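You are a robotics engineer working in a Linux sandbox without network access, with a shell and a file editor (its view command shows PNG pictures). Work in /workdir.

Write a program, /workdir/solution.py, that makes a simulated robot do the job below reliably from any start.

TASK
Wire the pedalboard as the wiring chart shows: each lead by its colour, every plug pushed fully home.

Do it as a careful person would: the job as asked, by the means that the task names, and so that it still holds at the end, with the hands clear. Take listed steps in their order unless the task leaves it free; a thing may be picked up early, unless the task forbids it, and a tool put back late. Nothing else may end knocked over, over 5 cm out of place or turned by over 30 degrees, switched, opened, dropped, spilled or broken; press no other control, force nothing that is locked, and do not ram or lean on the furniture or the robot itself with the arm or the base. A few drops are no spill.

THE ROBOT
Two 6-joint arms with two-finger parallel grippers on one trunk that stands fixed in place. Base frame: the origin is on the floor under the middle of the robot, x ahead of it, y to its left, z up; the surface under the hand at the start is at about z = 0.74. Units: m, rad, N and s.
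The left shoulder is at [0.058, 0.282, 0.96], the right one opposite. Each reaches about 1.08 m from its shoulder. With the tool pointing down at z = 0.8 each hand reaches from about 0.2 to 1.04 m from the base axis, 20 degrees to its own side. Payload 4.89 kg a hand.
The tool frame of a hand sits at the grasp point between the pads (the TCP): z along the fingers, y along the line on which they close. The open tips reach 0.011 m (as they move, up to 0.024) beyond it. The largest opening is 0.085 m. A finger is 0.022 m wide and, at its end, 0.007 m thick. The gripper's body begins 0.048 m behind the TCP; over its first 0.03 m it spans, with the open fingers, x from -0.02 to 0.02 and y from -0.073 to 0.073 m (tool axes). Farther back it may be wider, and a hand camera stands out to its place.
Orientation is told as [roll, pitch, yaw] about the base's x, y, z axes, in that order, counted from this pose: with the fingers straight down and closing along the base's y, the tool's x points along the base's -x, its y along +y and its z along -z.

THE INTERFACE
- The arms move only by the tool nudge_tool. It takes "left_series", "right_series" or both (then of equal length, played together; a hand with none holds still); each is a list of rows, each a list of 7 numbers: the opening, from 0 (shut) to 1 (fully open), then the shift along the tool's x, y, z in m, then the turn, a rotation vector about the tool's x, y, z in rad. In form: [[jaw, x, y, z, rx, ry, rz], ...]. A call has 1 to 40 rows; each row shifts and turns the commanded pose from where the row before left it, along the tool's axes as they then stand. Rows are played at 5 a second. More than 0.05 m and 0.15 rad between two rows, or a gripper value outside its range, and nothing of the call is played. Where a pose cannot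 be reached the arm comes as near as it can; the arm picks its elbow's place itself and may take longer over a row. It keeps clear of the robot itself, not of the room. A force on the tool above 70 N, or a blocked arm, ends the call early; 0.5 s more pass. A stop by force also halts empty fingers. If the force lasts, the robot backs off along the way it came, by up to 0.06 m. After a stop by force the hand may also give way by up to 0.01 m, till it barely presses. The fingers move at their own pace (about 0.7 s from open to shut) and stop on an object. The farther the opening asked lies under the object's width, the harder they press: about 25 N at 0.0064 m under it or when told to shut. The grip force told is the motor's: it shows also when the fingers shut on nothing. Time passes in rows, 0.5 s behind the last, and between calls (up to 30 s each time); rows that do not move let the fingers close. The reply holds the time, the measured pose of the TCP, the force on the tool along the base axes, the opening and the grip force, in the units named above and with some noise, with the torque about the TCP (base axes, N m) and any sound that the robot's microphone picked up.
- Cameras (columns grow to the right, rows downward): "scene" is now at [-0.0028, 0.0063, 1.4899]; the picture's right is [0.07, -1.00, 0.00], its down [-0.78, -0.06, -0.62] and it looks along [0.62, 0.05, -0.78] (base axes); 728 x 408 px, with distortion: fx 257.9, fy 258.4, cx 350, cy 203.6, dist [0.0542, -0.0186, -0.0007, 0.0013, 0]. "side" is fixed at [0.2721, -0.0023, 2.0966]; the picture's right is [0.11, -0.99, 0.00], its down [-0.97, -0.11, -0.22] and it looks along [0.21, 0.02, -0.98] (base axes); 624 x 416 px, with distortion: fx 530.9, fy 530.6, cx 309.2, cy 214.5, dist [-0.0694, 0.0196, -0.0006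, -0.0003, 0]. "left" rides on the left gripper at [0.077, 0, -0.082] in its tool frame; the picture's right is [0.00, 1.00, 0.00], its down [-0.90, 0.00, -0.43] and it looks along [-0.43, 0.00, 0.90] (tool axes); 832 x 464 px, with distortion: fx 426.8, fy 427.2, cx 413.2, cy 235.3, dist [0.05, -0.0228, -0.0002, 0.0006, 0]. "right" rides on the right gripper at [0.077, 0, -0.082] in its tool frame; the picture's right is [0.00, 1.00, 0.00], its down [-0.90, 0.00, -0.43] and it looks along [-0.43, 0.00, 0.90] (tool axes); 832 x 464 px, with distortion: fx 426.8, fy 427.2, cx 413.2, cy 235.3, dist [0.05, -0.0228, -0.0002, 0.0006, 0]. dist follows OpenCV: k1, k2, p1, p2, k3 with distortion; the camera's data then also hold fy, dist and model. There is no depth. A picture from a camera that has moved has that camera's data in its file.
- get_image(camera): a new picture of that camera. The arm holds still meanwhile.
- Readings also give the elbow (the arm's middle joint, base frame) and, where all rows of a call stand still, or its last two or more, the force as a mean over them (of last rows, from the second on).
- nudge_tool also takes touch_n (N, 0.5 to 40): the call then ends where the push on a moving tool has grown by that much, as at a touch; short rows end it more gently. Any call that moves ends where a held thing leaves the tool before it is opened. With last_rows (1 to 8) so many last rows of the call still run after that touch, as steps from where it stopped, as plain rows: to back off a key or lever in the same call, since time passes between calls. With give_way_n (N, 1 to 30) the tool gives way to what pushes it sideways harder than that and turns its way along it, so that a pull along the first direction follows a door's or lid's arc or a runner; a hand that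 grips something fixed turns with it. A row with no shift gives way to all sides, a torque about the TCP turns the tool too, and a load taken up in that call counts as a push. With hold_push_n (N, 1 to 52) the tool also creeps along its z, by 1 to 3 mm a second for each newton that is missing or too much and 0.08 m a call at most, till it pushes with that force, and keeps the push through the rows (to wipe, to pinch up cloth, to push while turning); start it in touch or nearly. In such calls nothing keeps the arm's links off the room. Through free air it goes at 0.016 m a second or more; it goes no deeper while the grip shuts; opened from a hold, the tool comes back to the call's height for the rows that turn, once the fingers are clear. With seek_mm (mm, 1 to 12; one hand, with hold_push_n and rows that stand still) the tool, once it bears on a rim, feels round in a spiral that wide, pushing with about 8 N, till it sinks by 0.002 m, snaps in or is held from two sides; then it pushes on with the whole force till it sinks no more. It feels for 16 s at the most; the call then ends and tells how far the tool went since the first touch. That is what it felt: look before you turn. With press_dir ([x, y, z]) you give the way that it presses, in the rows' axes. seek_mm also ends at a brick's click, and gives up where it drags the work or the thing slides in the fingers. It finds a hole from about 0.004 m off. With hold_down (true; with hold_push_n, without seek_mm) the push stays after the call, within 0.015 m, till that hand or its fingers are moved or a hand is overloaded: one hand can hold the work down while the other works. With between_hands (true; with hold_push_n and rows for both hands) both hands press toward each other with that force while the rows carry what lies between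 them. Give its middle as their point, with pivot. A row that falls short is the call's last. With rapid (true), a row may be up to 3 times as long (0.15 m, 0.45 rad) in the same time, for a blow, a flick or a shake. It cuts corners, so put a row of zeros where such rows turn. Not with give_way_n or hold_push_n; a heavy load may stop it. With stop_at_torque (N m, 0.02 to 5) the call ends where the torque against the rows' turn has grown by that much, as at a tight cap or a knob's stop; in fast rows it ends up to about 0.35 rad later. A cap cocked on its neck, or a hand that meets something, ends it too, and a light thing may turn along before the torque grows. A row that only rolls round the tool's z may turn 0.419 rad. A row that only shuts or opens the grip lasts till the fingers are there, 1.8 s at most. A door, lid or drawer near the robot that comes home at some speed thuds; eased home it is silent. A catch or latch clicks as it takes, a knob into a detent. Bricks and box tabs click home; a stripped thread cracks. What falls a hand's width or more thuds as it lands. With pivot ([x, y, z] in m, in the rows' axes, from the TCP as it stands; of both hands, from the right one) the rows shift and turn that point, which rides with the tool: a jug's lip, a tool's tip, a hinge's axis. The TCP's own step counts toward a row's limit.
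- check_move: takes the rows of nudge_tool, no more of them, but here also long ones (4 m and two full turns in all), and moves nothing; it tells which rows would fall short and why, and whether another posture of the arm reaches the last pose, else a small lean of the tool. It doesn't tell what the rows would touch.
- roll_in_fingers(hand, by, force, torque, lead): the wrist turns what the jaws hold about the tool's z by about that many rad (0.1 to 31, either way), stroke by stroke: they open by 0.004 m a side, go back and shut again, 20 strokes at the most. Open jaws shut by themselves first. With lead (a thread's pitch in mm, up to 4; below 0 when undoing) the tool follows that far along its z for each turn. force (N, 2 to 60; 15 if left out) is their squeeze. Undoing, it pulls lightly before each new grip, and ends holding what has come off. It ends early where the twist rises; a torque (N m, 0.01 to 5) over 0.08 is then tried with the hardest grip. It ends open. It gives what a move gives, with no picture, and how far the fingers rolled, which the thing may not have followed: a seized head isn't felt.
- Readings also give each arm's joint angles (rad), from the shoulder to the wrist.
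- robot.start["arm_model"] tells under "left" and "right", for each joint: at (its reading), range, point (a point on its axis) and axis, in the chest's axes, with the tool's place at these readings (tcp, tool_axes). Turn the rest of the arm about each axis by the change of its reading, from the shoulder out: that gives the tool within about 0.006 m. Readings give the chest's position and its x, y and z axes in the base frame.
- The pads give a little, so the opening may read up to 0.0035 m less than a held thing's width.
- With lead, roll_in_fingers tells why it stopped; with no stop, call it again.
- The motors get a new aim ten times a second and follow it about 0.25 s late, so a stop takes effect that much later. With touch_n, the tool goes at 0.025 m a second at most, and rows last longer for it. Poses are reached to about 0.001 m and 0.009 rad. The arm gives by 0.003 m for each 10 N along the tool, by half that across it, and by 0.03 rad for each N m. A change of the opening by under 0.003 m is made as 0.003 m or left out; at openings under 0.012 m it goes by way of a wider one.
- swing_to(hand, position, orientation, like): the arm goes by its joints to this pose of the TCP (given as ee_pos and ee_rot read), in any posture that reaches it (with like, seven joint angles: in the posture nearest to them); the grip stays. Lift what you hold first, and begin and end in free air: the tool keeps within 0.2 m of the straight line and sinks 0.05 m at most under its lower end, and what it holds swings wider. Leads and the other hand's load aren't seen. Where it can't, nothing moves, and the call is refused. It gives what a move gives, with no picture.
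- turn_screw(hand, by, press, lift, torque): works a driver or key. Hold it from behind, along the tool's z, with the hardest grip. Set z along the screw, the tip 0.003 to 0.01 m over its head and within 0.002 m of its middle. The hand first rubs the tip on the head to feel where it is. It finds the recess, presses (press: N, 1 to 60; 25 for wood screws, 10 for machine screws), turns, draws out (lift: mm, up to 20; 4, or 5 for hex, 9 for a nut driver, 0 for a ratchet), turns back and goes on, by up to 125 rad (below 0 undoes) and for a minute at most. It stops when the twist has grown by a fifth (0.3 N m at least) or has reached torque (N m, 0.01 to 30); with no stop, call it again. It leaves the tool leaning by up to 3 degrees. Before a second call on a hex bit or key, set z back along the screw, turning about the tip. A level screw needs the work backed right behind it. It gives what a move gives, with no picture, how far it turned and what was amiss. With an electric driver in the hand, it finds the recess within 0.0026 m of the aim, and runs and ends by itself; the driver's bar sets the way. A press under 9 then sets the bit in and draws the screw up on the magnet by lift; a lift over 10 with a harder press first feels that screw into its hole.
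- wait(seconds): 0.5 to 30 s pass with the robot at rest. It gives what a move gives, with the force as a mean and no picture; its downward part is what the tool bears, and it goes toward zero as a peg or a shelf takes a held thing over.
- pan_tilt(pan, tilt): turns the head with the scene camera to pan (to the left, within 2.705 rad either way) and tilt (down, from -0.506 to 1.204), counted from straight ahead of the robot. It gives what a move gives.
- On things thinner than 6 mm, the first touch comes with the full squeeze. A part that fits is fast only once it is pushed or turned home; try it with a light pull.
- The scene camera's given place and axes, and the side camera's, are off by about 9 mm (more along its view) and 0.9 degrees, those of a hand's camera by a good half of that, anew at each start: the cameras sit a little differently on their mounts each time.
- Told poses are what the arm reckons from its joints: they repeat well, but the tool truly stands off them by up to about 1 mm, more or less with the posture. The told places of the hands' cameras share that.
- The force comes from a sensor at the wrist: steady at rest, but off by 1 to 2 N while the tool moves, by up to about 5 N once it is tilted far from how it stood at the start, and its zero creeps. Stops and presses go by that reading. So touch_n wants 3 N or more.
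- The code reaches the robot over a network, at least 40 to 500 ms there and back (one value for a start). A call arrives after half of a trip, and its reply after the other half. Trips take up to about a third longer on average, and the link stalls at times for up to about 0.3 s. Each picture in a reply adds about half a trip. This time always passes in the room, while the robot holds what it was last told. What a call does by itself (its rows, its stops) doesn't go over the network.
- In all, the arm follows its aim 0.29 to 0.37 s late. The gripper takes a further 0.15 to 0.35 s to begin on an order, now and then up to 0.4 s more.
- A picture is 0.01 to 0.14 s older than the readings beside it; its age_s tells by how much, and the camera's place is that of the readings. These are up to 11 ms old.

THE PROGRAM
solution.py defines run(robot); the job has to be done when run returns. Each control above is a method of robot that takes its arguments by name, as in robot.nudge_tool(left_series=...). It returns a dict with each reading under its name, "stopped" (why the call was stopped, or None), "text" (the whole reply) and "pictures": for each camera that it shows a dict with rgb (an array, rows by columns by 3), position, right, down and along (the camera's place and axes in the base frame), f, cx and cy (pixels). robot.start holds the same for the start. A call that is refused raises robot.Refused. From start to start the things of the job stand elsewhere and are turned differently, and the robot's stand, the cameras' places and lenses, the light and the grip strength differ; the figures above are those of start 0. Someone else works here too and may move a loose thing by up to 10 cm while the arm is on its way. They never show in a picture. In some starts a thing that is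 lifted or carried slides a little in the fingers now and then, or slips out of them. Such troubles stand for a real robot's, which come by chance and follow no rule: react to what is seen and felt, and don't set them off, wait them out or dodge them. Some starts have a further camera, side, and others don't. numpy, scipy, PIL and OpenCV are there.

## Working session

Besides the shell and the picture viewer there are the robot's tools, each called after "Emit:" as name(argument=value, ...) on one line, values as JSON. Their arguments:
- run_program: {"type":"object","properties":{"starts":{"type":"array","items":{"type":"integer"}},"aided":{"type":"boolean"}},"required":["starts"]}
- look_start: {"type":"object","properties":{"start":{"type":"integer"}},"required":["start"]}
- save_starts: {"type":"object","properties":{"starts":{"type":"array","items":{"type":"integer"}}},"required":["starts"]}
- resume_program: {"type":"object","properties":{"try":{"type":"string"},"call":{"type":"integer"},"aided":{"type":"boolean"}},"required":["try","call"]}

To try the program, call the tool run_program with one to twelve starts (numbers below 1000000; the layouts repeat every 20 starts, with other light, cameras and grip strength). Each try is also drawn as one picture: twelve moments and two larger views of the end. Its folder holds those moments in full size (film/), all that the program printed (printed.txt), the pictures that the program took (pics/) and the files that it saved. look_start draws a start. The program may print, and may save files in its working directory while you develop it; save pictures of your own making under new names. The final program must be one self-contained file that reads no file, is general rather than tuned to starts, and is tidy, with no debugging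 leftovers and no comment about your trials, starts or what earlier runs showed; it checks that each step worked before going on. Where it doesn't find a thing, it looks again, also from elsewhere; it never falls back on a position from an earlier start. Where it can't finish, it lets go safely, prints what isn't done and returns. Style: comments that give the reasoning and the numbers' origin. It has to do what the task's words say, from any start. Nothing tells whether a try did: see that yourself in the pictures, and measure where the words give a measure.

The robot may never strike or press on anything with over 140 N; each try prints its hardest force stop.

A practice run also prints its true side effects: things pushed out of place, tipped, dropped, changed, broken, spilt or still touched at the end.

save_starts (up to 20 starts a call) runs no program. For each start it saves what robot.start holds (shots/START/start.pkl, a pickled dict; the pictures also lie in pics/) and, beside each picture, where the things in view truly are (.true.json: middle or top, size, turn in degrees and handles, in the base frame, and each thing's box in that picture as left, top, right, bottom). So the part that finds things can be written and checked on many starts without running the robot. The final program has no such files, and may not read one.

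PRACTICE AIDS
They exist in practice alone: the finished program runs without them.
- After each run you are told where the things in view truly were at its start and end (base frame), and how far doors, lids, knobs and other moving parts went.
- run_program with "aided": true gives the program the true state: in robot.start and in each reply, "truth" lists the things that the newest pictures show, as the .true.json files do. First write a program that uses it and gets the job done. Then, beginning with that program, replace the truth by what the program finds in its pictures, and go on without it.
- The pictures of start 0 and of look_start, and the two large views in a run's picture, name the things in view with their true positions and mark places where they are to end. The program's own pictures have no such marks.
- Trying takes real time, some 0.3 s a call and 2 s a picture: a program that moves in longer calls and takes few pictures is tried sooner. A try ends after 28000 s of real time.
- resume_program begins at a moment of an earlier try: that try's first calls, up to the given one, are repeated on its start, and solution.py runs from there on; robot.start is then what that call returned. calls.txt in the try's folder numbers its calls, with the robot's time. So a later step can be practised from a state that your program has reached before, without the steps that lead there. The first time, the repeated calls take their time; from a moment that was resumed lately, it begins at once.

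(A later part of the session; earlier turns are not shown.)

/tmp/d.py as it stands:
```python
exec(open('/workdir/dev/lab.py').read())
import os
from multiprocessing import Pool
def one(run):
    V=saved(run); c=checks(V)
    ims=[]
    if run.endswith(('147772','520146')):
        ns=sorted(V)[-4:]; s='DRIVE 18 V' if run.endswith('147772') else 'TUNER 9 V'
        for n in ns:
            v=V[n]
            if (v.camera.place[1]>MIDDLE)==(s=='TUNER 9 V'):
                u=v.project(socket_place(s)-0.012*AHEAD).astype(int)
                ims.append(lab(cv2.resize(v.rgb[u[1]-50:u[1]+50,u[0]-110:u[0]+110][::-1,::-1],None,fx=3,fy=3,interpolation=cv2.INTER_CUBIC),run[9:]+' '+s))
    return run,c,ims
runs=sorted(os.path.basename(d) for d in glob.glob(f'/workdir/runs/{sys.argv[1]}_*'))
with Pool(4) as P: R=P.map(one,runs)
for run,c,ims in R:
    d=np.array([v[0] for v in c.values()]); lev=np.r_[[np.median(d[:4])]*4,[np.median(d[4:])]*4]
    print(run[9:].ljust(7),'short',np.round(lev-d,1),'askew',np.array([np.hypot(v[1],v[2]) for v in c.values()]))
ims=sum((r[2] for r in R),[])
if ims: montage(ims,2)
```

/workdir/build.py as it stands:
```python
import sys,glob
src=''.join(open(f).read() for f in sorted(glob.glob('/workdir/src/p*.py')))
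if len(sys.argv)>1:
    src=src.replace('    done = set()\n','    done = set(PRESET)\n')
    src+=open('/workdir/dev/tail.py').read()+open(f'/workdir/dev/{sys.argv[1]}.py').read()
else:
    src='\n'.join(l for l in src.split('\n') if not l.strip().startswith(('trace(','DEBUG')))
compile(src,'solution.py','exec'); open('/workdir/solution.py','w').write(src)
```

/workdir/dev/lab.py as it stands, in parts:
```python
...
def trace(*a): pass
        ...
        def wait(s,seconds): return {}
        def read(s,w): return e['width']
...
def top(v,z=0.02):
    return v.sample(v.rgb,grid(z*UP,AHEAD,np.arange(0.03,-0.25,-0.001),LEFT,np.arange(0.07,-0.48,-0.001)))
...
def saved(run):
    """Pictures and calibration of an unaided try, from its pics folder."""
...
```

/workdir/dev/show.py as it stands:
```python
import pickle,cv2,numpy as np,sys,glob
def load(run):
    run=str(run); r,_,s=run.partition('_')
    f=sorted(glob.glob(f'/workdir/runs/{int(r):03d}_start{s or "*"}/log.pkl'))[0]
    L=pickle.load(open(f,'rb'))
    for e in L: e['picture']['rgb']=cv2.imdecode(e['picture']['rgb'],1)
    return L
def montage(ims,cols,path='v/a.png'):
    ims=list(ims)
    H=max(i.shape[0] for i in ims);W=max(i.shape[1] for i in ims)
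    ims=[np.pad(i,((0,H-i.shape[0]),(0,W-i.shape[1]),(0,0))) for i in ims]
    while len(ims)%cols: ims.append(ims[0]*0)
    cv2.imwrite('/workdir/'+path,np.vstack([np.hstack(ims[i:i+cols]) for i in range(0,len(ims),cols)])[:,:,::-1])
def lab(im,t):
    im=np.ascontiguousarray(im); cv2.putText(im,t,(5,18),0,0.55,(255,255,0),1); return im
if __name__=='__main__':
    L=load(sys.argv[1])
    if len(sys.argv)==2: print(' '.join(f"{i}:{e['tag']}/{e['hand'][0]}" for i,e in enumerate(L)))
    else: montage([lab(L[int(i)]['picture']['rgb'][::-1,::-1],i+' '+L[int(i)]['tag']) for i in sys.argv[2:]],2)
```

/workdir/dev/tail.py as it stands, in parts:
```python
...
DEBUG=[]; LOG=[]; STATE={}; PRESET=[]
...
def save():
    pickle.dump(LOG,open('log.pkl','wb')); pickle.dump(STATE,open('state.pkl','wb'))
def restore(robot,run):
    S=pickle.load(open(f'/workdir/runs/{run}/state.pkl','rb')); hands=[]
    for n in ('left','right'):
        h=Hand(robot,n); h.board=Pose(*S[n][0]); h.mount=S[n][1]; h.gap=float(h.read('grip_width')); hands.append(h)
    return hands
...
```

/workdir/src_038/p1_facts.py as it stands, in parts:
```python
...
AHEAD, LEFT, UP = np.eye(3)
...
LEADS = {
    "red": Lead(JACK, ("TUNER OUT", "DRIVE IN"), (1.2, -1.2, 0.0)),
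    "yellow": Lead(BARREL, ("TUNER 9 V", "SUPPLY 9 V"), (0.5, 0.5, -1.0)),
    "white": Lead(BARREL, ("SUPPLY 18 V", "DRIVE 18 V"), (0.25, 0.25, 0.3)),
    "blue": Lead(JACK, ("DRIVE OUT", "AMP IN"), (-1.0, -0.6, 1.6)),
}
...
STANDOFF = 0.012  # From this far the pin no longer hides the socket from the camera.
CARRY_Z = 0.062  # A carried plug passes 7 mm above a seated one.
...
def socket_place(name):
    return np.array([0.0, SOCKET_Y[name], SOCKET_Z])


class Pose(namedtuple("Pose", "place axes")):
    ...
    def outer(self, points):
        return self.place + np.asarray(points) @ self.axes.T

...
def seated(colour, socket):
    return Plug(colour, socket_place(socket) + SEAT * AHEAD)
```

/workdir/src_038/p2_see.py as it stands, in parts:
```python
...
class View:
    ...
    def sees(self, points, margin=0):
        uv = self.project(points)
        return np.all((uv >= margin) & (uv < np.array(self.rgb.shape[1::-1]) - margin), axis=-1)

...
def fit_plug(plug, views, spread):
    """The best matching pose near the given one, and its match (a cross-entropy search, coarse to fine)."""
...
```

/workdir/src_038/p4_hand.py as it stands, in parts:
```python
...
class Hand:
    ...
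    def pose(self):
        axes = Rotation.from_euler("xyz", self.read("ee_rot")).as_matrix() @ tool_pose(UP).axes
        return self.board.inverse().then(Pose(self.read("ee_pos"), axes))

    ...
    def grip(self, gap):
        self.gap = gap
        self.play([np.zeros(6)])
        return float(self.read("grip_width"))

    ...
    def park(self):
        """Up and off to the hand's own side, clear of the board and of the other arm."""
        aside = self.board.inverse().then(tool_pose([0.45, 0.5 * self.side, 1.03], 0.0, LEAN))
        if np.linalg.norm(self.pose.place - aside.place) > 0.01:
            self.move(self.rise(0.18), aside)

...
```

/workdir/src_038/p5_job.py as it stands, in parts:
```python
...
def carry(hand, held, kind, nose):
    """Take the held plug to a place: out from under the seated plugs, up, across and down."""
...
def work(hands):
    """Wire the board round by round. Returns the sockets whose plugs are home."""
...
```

```bash
cd /workdir; OMP_NUM_THREADS=1 python3 /tmp/d.py 039; cat > /tmp/e.py <<'E'
exec(open('/workdir/dev/lab.py').read())
run,s=sys.argv[1],sys.argv[2]
V=saved(run); ns=sorted(V)
S=[];cur=[]
for n in ns:
    if V[n].camera.place[2]>0.35: cur.append(n)
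    elif cur: S.append(cur); cur=[]
    if len(cur)==6: S.append(cur); cur=[]
ims=[]
for g in S:
    vs=[V[n] for n in g if V[n].sees(socket_place(s),15)]
    p,m=fit_plug(seated('white',s),vs,(0.002,0.001,0.001,0.03,0.03))
    if m>0.4: print(g[0],np.round(p.nose*1000,1),np.degrees([p.yaw,p.tilt]),round(m,2))
    a,b=sorted(g[:2],key=lambda n:-V[n].camera.place[1]); l,r=top(V[a]),top(V[b])
    ims.append(lab(cv2.resize(np.hstack([l[:,:275],r[:,275:]]),None,fx=0.75,fy=0.75),str(g[0])))
montage(ims,3)
E
python3 /tmp/e.py 039_start450312 "DRIVE 18 V"
```

```text
104937  short [ 0.2  0.  -0.  -0.  -0.   0.3  0.  -0.2] askew [1.  0.3 0.3 1.1 0.7 0.9 0.4 0.7]
236579  short [-0.  -0.1  0.2  0.  -0.   0.3  0.  -0.2] askew [0.7 0.5 0.4 0.5 0.4 0.4 0.5 1.1]
27481   short [ 0.   0.  -0.1 -0.  -0.1  0.3  0.1 -0.1] askew [0.6 0.5 0.3 0.6 0.4 1.8 0.2 0.5]
333007  short [ 0.  -0.  -0.1  0.  -0.1  0.2  0.  -0. ] askew [0.7 0.6 0.5 0.8 0.2 0.6 0.8 1.2]
450312  short [ 0.1 -0.1  0.  -0.  -0.2  0.5  0.2 -0.4] askew [1.1 0.5 0.9 1.3 0.4 2.7 0.6 0.2]
488893  short [ 0.   0.  -0.1 -0.   0.   0.3 -0.  -0.2] askew [0.9 1.5 0.3 0.7 0.1 1.4 0.3 0.4]
571426  short [-0.  -0.   0.   0.1  0.1  0.3 -0.1 -0.3] askew [1.7 0.9 1.  2.1 0.4 2.  0.3 0.5]
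640200  short [ 0.1  0.1 -0.1 -0.1 -0.   0.3  0.  -0. ] askew [0.9 0.5 0.5 1.4 0.5 1.5 0.2 0.3]
698247  short [-0.   0.   0.  -0.   0.   0.2 -0.  -0.1] askew [0.2 1.  0.6 1.1 0.4 1.4 0.3 0.6]
762115  short [-0.2 -0.1  0.1  0.2  0.   0.3 -0.  -0.3] askew [0.3 0.5 0.3 1.  0.5 1.2 0.5 0.7]
859658  short [-0.2 -0.1  0.1  0.4  0.   0.2 -0.  -0.2] askew [1.5 1.1 1.5 1.3 0.8 1.3 0.3 1.2]
915364  short [-0.2 -0.   0.   0.1  0.1  0.2 -0.1 -0.1] askew [0.3 0.4 1.2 0.8 0.3 1.2 0.4 0.1]
250 [   0.4 -270.7   42.1] [-0.4  0.1] 0.86
299 [   0.3 -270.7   42.3] [-0.4 -0.2] 0.85
346 [   0.3 -270.5   42.3] [-0.2 -0. ] 0.85
382 [   0.  -270.4   42. ] [-4.3  1.6] 0.86
415 [   0.  -270.4   42.1] [-4.2  1.2] 0.86
461 [   0.1 -270.5   41.9] [-4.1  1.4] 0.85
492 [  -0.1 -270.8   42.1] [1.2 2.5] 0.86
539 [  -0.2 -270.8   42.3] [1.6 3.5] 0.87
```

View /workdir/v/a.png

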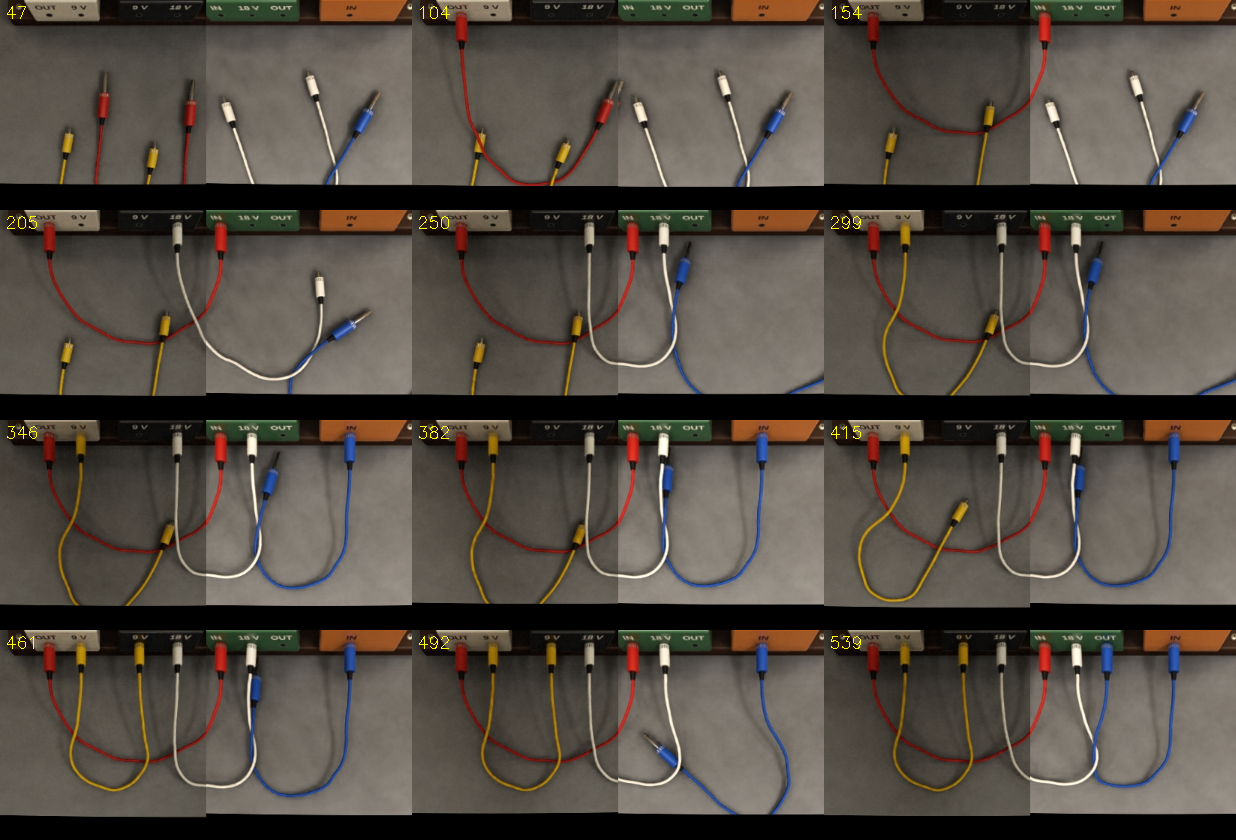

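```bash
cd /workdir; grep -n get_image runs/038_start632802/calls.txt | sed -n '10,13p'; grep -n get_image runs/039_start488893/calls.txt | sed -n '10,13p'; cat > dev/x9.py <<'E'
import io,contextlib
RUN='038_start632802'
_plug_in=plug_in
DROPS=[0.5,None,None,1.0,None,None,0.9,None,None,0.3]
def plug_in(hand,held,colour,socket):
    part=DROPS.pop(0) if DROPS else None
    if part is not None:
        kind=LEADS[colour].kind; here=hand.pose.outer(held.place); goal=socket_place(socket)-(kind.pin+STANDOFF)*AHEAD
        at=here+part*(goal-here); at[2]=CARRY_Z; at[0]=min(at[0],-0.05-kind.pin*(part<1))
        carry(hand,held,kind,at); hand.grip(0.035); hand.reply=hand.robot.wait(seconds=1); trace('  DROP',hand.grip(0.0))
    return _plug_in(hand,held,colour,socket)
def run(robot):
    hands=restore(robot,RUN)
    buf=io.StringIO()
    try:
        with contextlib.redirect_stdout(buf):
            for h in hands: h.reply=robot.wait(seconds=0.5)
            print(len(work(hands)))
            for h in hands: h.park()
    finally:
        save(); open('trace.txt','w').write(buf.getvalue())
        print('\n'.join(l[:70] for l in buf.getvalue().split('\n') if not l.startswith(('  matches','  ready',' check','  entered',' inspect','  rooms','  entry',' sight','  withdraw',' pick','round 8','  shoved'))))
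E
python3 build.py x9; sed -n '36,44p' runs/038_start632802/calls.txt | tr '\n' ';'
```

```text
31:31 48.1 s get_image
34:34 50.9 s get_image
38:38 60.7 s get_image
41:41 67.2 s get_image
31:31 46.6 s get_image
34:34 49.1 s get_image
38:38 58.6 s get_image
41:41 65.2 s get_image
36 59.5 s nudge_tool;37 60.6 s wait;38 60.7 s get_image;39 65.9 s nudge_tool;40 67.1 s wait;41 67.2 s get_image;42 69.2 s nudge_tool;43 70.4 s wait;44 70.5 s get_image;
```

Emit:
resume_program(try="038_start632802", call=35)

```text
start 632802: the program ran to its end; ended at 1085 s after 631 calls; force stops 0; side effects: none; picture: runs/040_start632802/film.png
truly, at the start (base frame, m): yellow lead middle [0.576, 0.215, 0.742]; yellow plug middle [0.696, 0.239, 0.746], turned -108.0 degrees; yellow plug middle [0.659, 0.126, 0.746], turned -108.0 degrees; red lead middle [0.652, 0.022, 0.744]; red plug middle [0.77, 0.082, 0.747], turned -89.0 degrees; red plug middle [0.768, -0.038, 0.747], turned -91.0 degrees; white lead middle [0.685, -0.073, 0.743]; white plug middle [0.787, -0.006, 0.746], turned -86.0 degrees; white plug middle [0.796, -0.125, 0.746], turned -86.0 degrees; blue lead middle [0.629, -0.207, 0.743]; blue plug middle [0.7, -0.097, 0.747], turned -59.0 degrees; blue plug middle [0.76, -0.2, 0.747], turned -60.0 degrees
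truly, at the end (base frame, m): yellow lead middle [0.715, 0.145, 0.76]; yellow plug middle [0.82, 0.18, 0.781], turned -90.0 degrees; yellow plug middle [0.82, 0.107, 0.781], turned -90.0 degrees; red lead middle [0.724, 0.105, 0.766]; red plug middle [0.826, 0.22, 0.781], turned -90.0 degrees; red plug middle [0.826, -0.011, 0.781], turned -90.0 degrees; white lead middle [0.715, 0.007, 0.759]; white plug middle [0.82, 0.059, 0.781], turned -90.0 degrees; white plug middle [0.82, -0.05, 0.781], turned -90.0 degrees; blue lead middle [0.711, -0.13, 0.76]; blue plug middle [0.826, -0.089, 0.781], turned -90.0 degrees; blue plug middle [0.826, -0.173, 0.781], turned -90.0 degrees
TUNER 9 V l@79 y[-124.7   14.3    7.5] y-17.8 t0.9
  DROP 0
TUNER 9 V: the plug has slipped out
SUPPLY 9 V l@149 y[-160.2 -100.2    7.3] y-13.9 t0.7
SUPPLY 18 V l@221 w[ -32.9 -225.6    7. ] y3.0 t-0.4
DRIVE IN r@300 r[ -57.6 -258.4    8.1] y-0.5 t0.2
  DROP 0
DRIVE IN: the plug has slipped out
DRIVE 18 V r@365 w[ -24.3 -346.     7.4] y1.9 t0.2
DRIVE OUT r@437 b[-109.2 -253.6    8.3] y29.2 t-3.6
AMP IN r@510 b[ -60.2 -424.6    7.5] y1.9 t-0.3
  DROP 0
AMP IN: the plug has slipped out
TUNER 9 V l@580 y[-82.5  -6.5   7.3] y3.3 t0.1
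TUNER OUT l@649 r[ -55.6 -139.2    8.2] y0.3 t0.1
AMP IN r@727 b[ -67.7 -406.1    8.1] y-5.8 t-0.2
  DROP 0
AMP IN: the plug has slipped out
DRIVE IN r@789 r[ -50.1 -232.     8.1] y-29.3 t-0.0
AMP IN r@861 b[ -62.6 -414.2    7.9] y-9.0 t-0.4
 pull 1 2.341e-06 [-49.4   7.8   0. ] [-49.4   7.8   0. ] 0
  pinched r@884 0.0027
AMP IN r@912 b[-110.  -416.8    7.7] y-19.9 t-0.3
DRIVE 18 V r@1007 w[  -0.2 -270.8   41.9] y-0.1 t3.9
 press r@1024 0.0072
8
```

```bash
cd /workdir; sed -i "s/^RUN=.*/RUN='038_start147772'/; s/^DROPS=.*/DROPS=[None,1.0,None,0.6,None,None,1.0,None,0.7,None,1.0]/" dev/x9.py; python3 build.py x9; grep -n get_image runs/038_start147772/calls.txt | sed -n '11,12p'; grep -n get_image runs/038_start961008/calls.txt | sed -n '11,12p'
```

```text
34:34 61.5 s get_image
38:38 73.1 s get_image
34:34 56.5 s get_image
38:38 66.9 s get_image
```

Emit:
resume_program(try="038_start147772", call=35)

```text
start 147772: the program ran to its end; ended at 1364 s after 661 calls; force stops 0; side effects: none; picture: runs/041_start147772/film.png
truly, at the start (base frame, m): yellow lead middle [0.607, 0.113, 0.743]; yellow plug middle [0.723, 0.153, 0.746], turned -100.0 degrees; yellow plug middle [0.702, 0.036, 0.746], turned -101.0 degrees; red lead middle [0.663, 0.054, 0.743]; red plug middle [0.784, 0.103, 0.747], turned -95.0 degrees; red plug middle [0.773, -0.016, 0.747], turned -95.0 degrees; white lead middle [0.681, -0.149, 0.744]; white plug middle [0.765, -0.06, 0.746], turned -72.0 degrees; white plug middle [0.801, -0.175, 0.746], turned -73.0 degrees; blue lead middle [0.631, -0.248, 0.743]; blue plug middle [0.762, -0.251, 0.747], turned -120.0 degrees; blue plug middle [0.705, -0.357, 0.747], turned -120.0 degrees
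truly, at the end (base frame, m): yellow lead middle [0.765, 0.089, 0.76]; yellow plug middle [0.87, 0.13, 0.781], turned -90.0 degrees; yellow plug middle [0.87, 0.057, 0.781], turned -90.0 degrees; red lead middle [0.774, 0.056, 0.765]; red plug middle [0.876, 0.17, 0.781], turned -90.0 degrees; red plug middle [0.876, -0.061, 0.781], turned -90.0 degrees; white lead middle [0.765, -0.046, 0.761]; white plug middle [0.87, 0.009, 0.781], turned -90.0 degrees; white plug middle [0.87, -0.1, 0.781], turned -90.0 degrees; blue lead middle [0.761, -0.181, 0.76]; blue plug middle [0.876, -0.139, 0.781], turned -90.0 degrees; blue plug middle [0.876, -0.223, 0.781], turned -90.0 degrees
TUNER OUT l@97 r[-92.  -68.    9.6] y-5.0 t0.2
DRIVE IN r@192 r[-103.9 -194.2    8.9] y-23.0 t0.2
  DROP 0
DRIVE IN: the plug has slipped out
SUPPLY 9 V l@276 y[-103.6 -163.4    7.9] y-5.3 t-1.3
SUPPLY 18 V l@359 w[-105.6 -225.5    7.8] y18.2 t-0.5
  DROP 0
SUPPLY 18 V: the plug has slipped out
DRIVE OUT r@442 b[-118.3 -419.     8.7] y-40.1 t-3.7
DRIVE 18 V r@529 w[ -65.3 -342.7    7.9] y7.0 t-1.1
AMP IN r@612 b[-173.9 -533.1    7.2] y-64.7 t-0.5
  DROP 0
AMP IN: the plug has slipped out
AMP IN r@698 b[ -43.  -394.3    9.1] y3.8 t-0.3
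DRIVE IN r@788 r[ -45.3 -251.4    9.2] y-38.5 t0.0
  DROP 0
DRIVE IN: the plug has slipped out
SUPPLY 18 V l@871 w[ -54.7 -151.2    8.2] y3.4 t-0.5
DRIVE IN r@955 r[ -64.4 -247.9    9.3] y-35.7 t-0.0
 pull 1 0.003565 [-40.6  29.2   0. ] [-40.6  29.2   0. ] 0
DRIVE IN: something is under the fingers
DRIVE IN r@1007 r[ -57.3 -238.6    9.1] y-36.1 t-0.4
  DROP 0
DRIVE IN: the plug has slipped out
TUNER 9 V l@1092 y[-142.6    0.4    8.7] y35.3 t0.2
 pull 6 1.335 [-31.7  38.7   0. ] [-31.7  38.7   0. ] 0
  pinched l@1113 0.0031
TUNER 9 V l@1148 y[-180.1   50.8    6.6] y59.8 t0.2
DRIVE IN r@1239 r[ -40.6 -218.2    9.2] y-31.5 t-0.3
8
```

```bash
cd /workdir; python3 build.py; cmp solution.py final_038.py && cmp solution.py runs/039_start450312/solution.py && echo identical; python3 - <<'E'
import ast,re,collections
s=open('/workdir/solution.py').read(); t=ast.parse(s)
used=collections.Counter(n.id for n in ast.walk(t) if isinstance(n,ast.Name) and isinstance(n.ctx,ast.Load))
used.update(n.attr for n in ast.walk(t) if isinstance(n,ast.Attribute))
defs=[n.name for n in ast.walk(t) if isinstance(n,(ast.FunctionDef,ast.ClassDef))]
defs+=[n.id for n in ast.walk(t) if isinstance(n,ast.Name) and isinstance(n.ctx,ast.Store)]
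defs+=[(a.asname or a.name) for n in ast.walk(t) if isinstance(n,(ast.Import,ast.ImportFrom)) for a in n.names]
print('unused:',sorted({d for d in defs if not used[d] and not d.startswith('_')}))
print('lines',s.count('\n'),'long',[i for i,l in enumerate(s.split('\n'),1) if len(l)>120],'triple blank','\n\n\n\n' in s)
print('file/truth use:',re.findall(r'open\(|pickle|truth|imread|imwrite|trace|DEBUG',s))
E
sed -n '/^def next_step/,$p' solution.py | sed -n '1,16p;/^def work/,$p'
```

```text
identical
unused: ['run']
lines 1155 long [] triple blank False
file/truth use: []
def next_step(socket, seen, plugs, cords, earlier):
    """The step that a plug needs. One that was taken twice running gives way to its alternative."""
    _, room = best_grip(seen, *obstacles(seen, plugs, cords))
    if in_socket(seen, socket):
        first, second = press_home, take_out  # A cord may be caught between the plug and the pedal.
    elif any(in_socket(seen, other) for other in SOCKET_Y):
        return take_out
    elif room[0] < -0.001:
        return pull_clear
    elif room[1] < -0.0085 or crowding(room) > 14.5:
        first, second = pull_clear, wire  # A cord lies on the body, or cords (13.6 at most) and a plug crowd it.
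    else:
        first, second = wire, pull_clear
    return second if earlier[-2:] == [first, first] else first


def work(hands):
    """Wire the board round by round. Returns the sockets whose plugs are home."""
    done = set()
    steps = {socket: [] for socket in SOCKET_Y}
    allowed = dict.fromkeys(SOCKET_Y, 0.0006)
    hand, other = hands
    while True:
        plugs, cords = survey((hand, other))
        # A survey tells a plug's place to about 2 mm, so the last word is left to a closer look.
        done = {s for s in done if s in plugs and in_socket(plugs[s], s) and plugs[s].nose[0] > SEAT - 0.004}
        if all(s in done or len(steps[s]) == TRIES for s in plugs):
            for socket, out in standing_out(hands, plugs).items():
                if out > allowed[socket]:
                    done.discard(socket)
                    allowed[socket] = 0.001  # Glare can feign 0.8 mm, which no second press would mend.
        # With its mate unseen, it is a guess which socket a plug should take; such a plug waits.
        costs = {s: cost + 3 * len(steps[s]) + 50 * (not set(LEADS[plugs[s].colour].sockets) <= set(plugs))
                 for s, cost in rank(plugs, cords, done).items() if len(steps[s]) < TRIES}
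        if not costs:
            return done
        socket = min(costs, key=costs.get)
        plug = plugs[socket]
        grips = [grip_pose(plug), grip_pose(seated(plug.colour, socket))]
        hand, other = sorted(hands, key=lambda one: max(map(one.stretch, grips)))
        other.park()
        step = next_step(socket, plug, list(plugs.values()), cords, steps[socket])
        steps[socket].append(step)
        try:
            if step(hand, socket, plug, list(plugs.values()), cords):
                done.add(socket)
        except Setback as setback:
            print(f"{socket}: {setback}")
            let_go(hand, 2 * plug.kind.radius)


def run(robot):
    hands = [Hand(robot, name) for name in ("left", "right")]
    for hand in hands:
        hand.park()
    done = work(hands) if get_ready(robot, hands) else set()
    for hand in hands:
        hand.park()
    undone = [socket for socket in SOCKET_Y if socket not in done]
    print("Not done: " + ", ".join(undone) if undone else "All eight plugs are home.")
```

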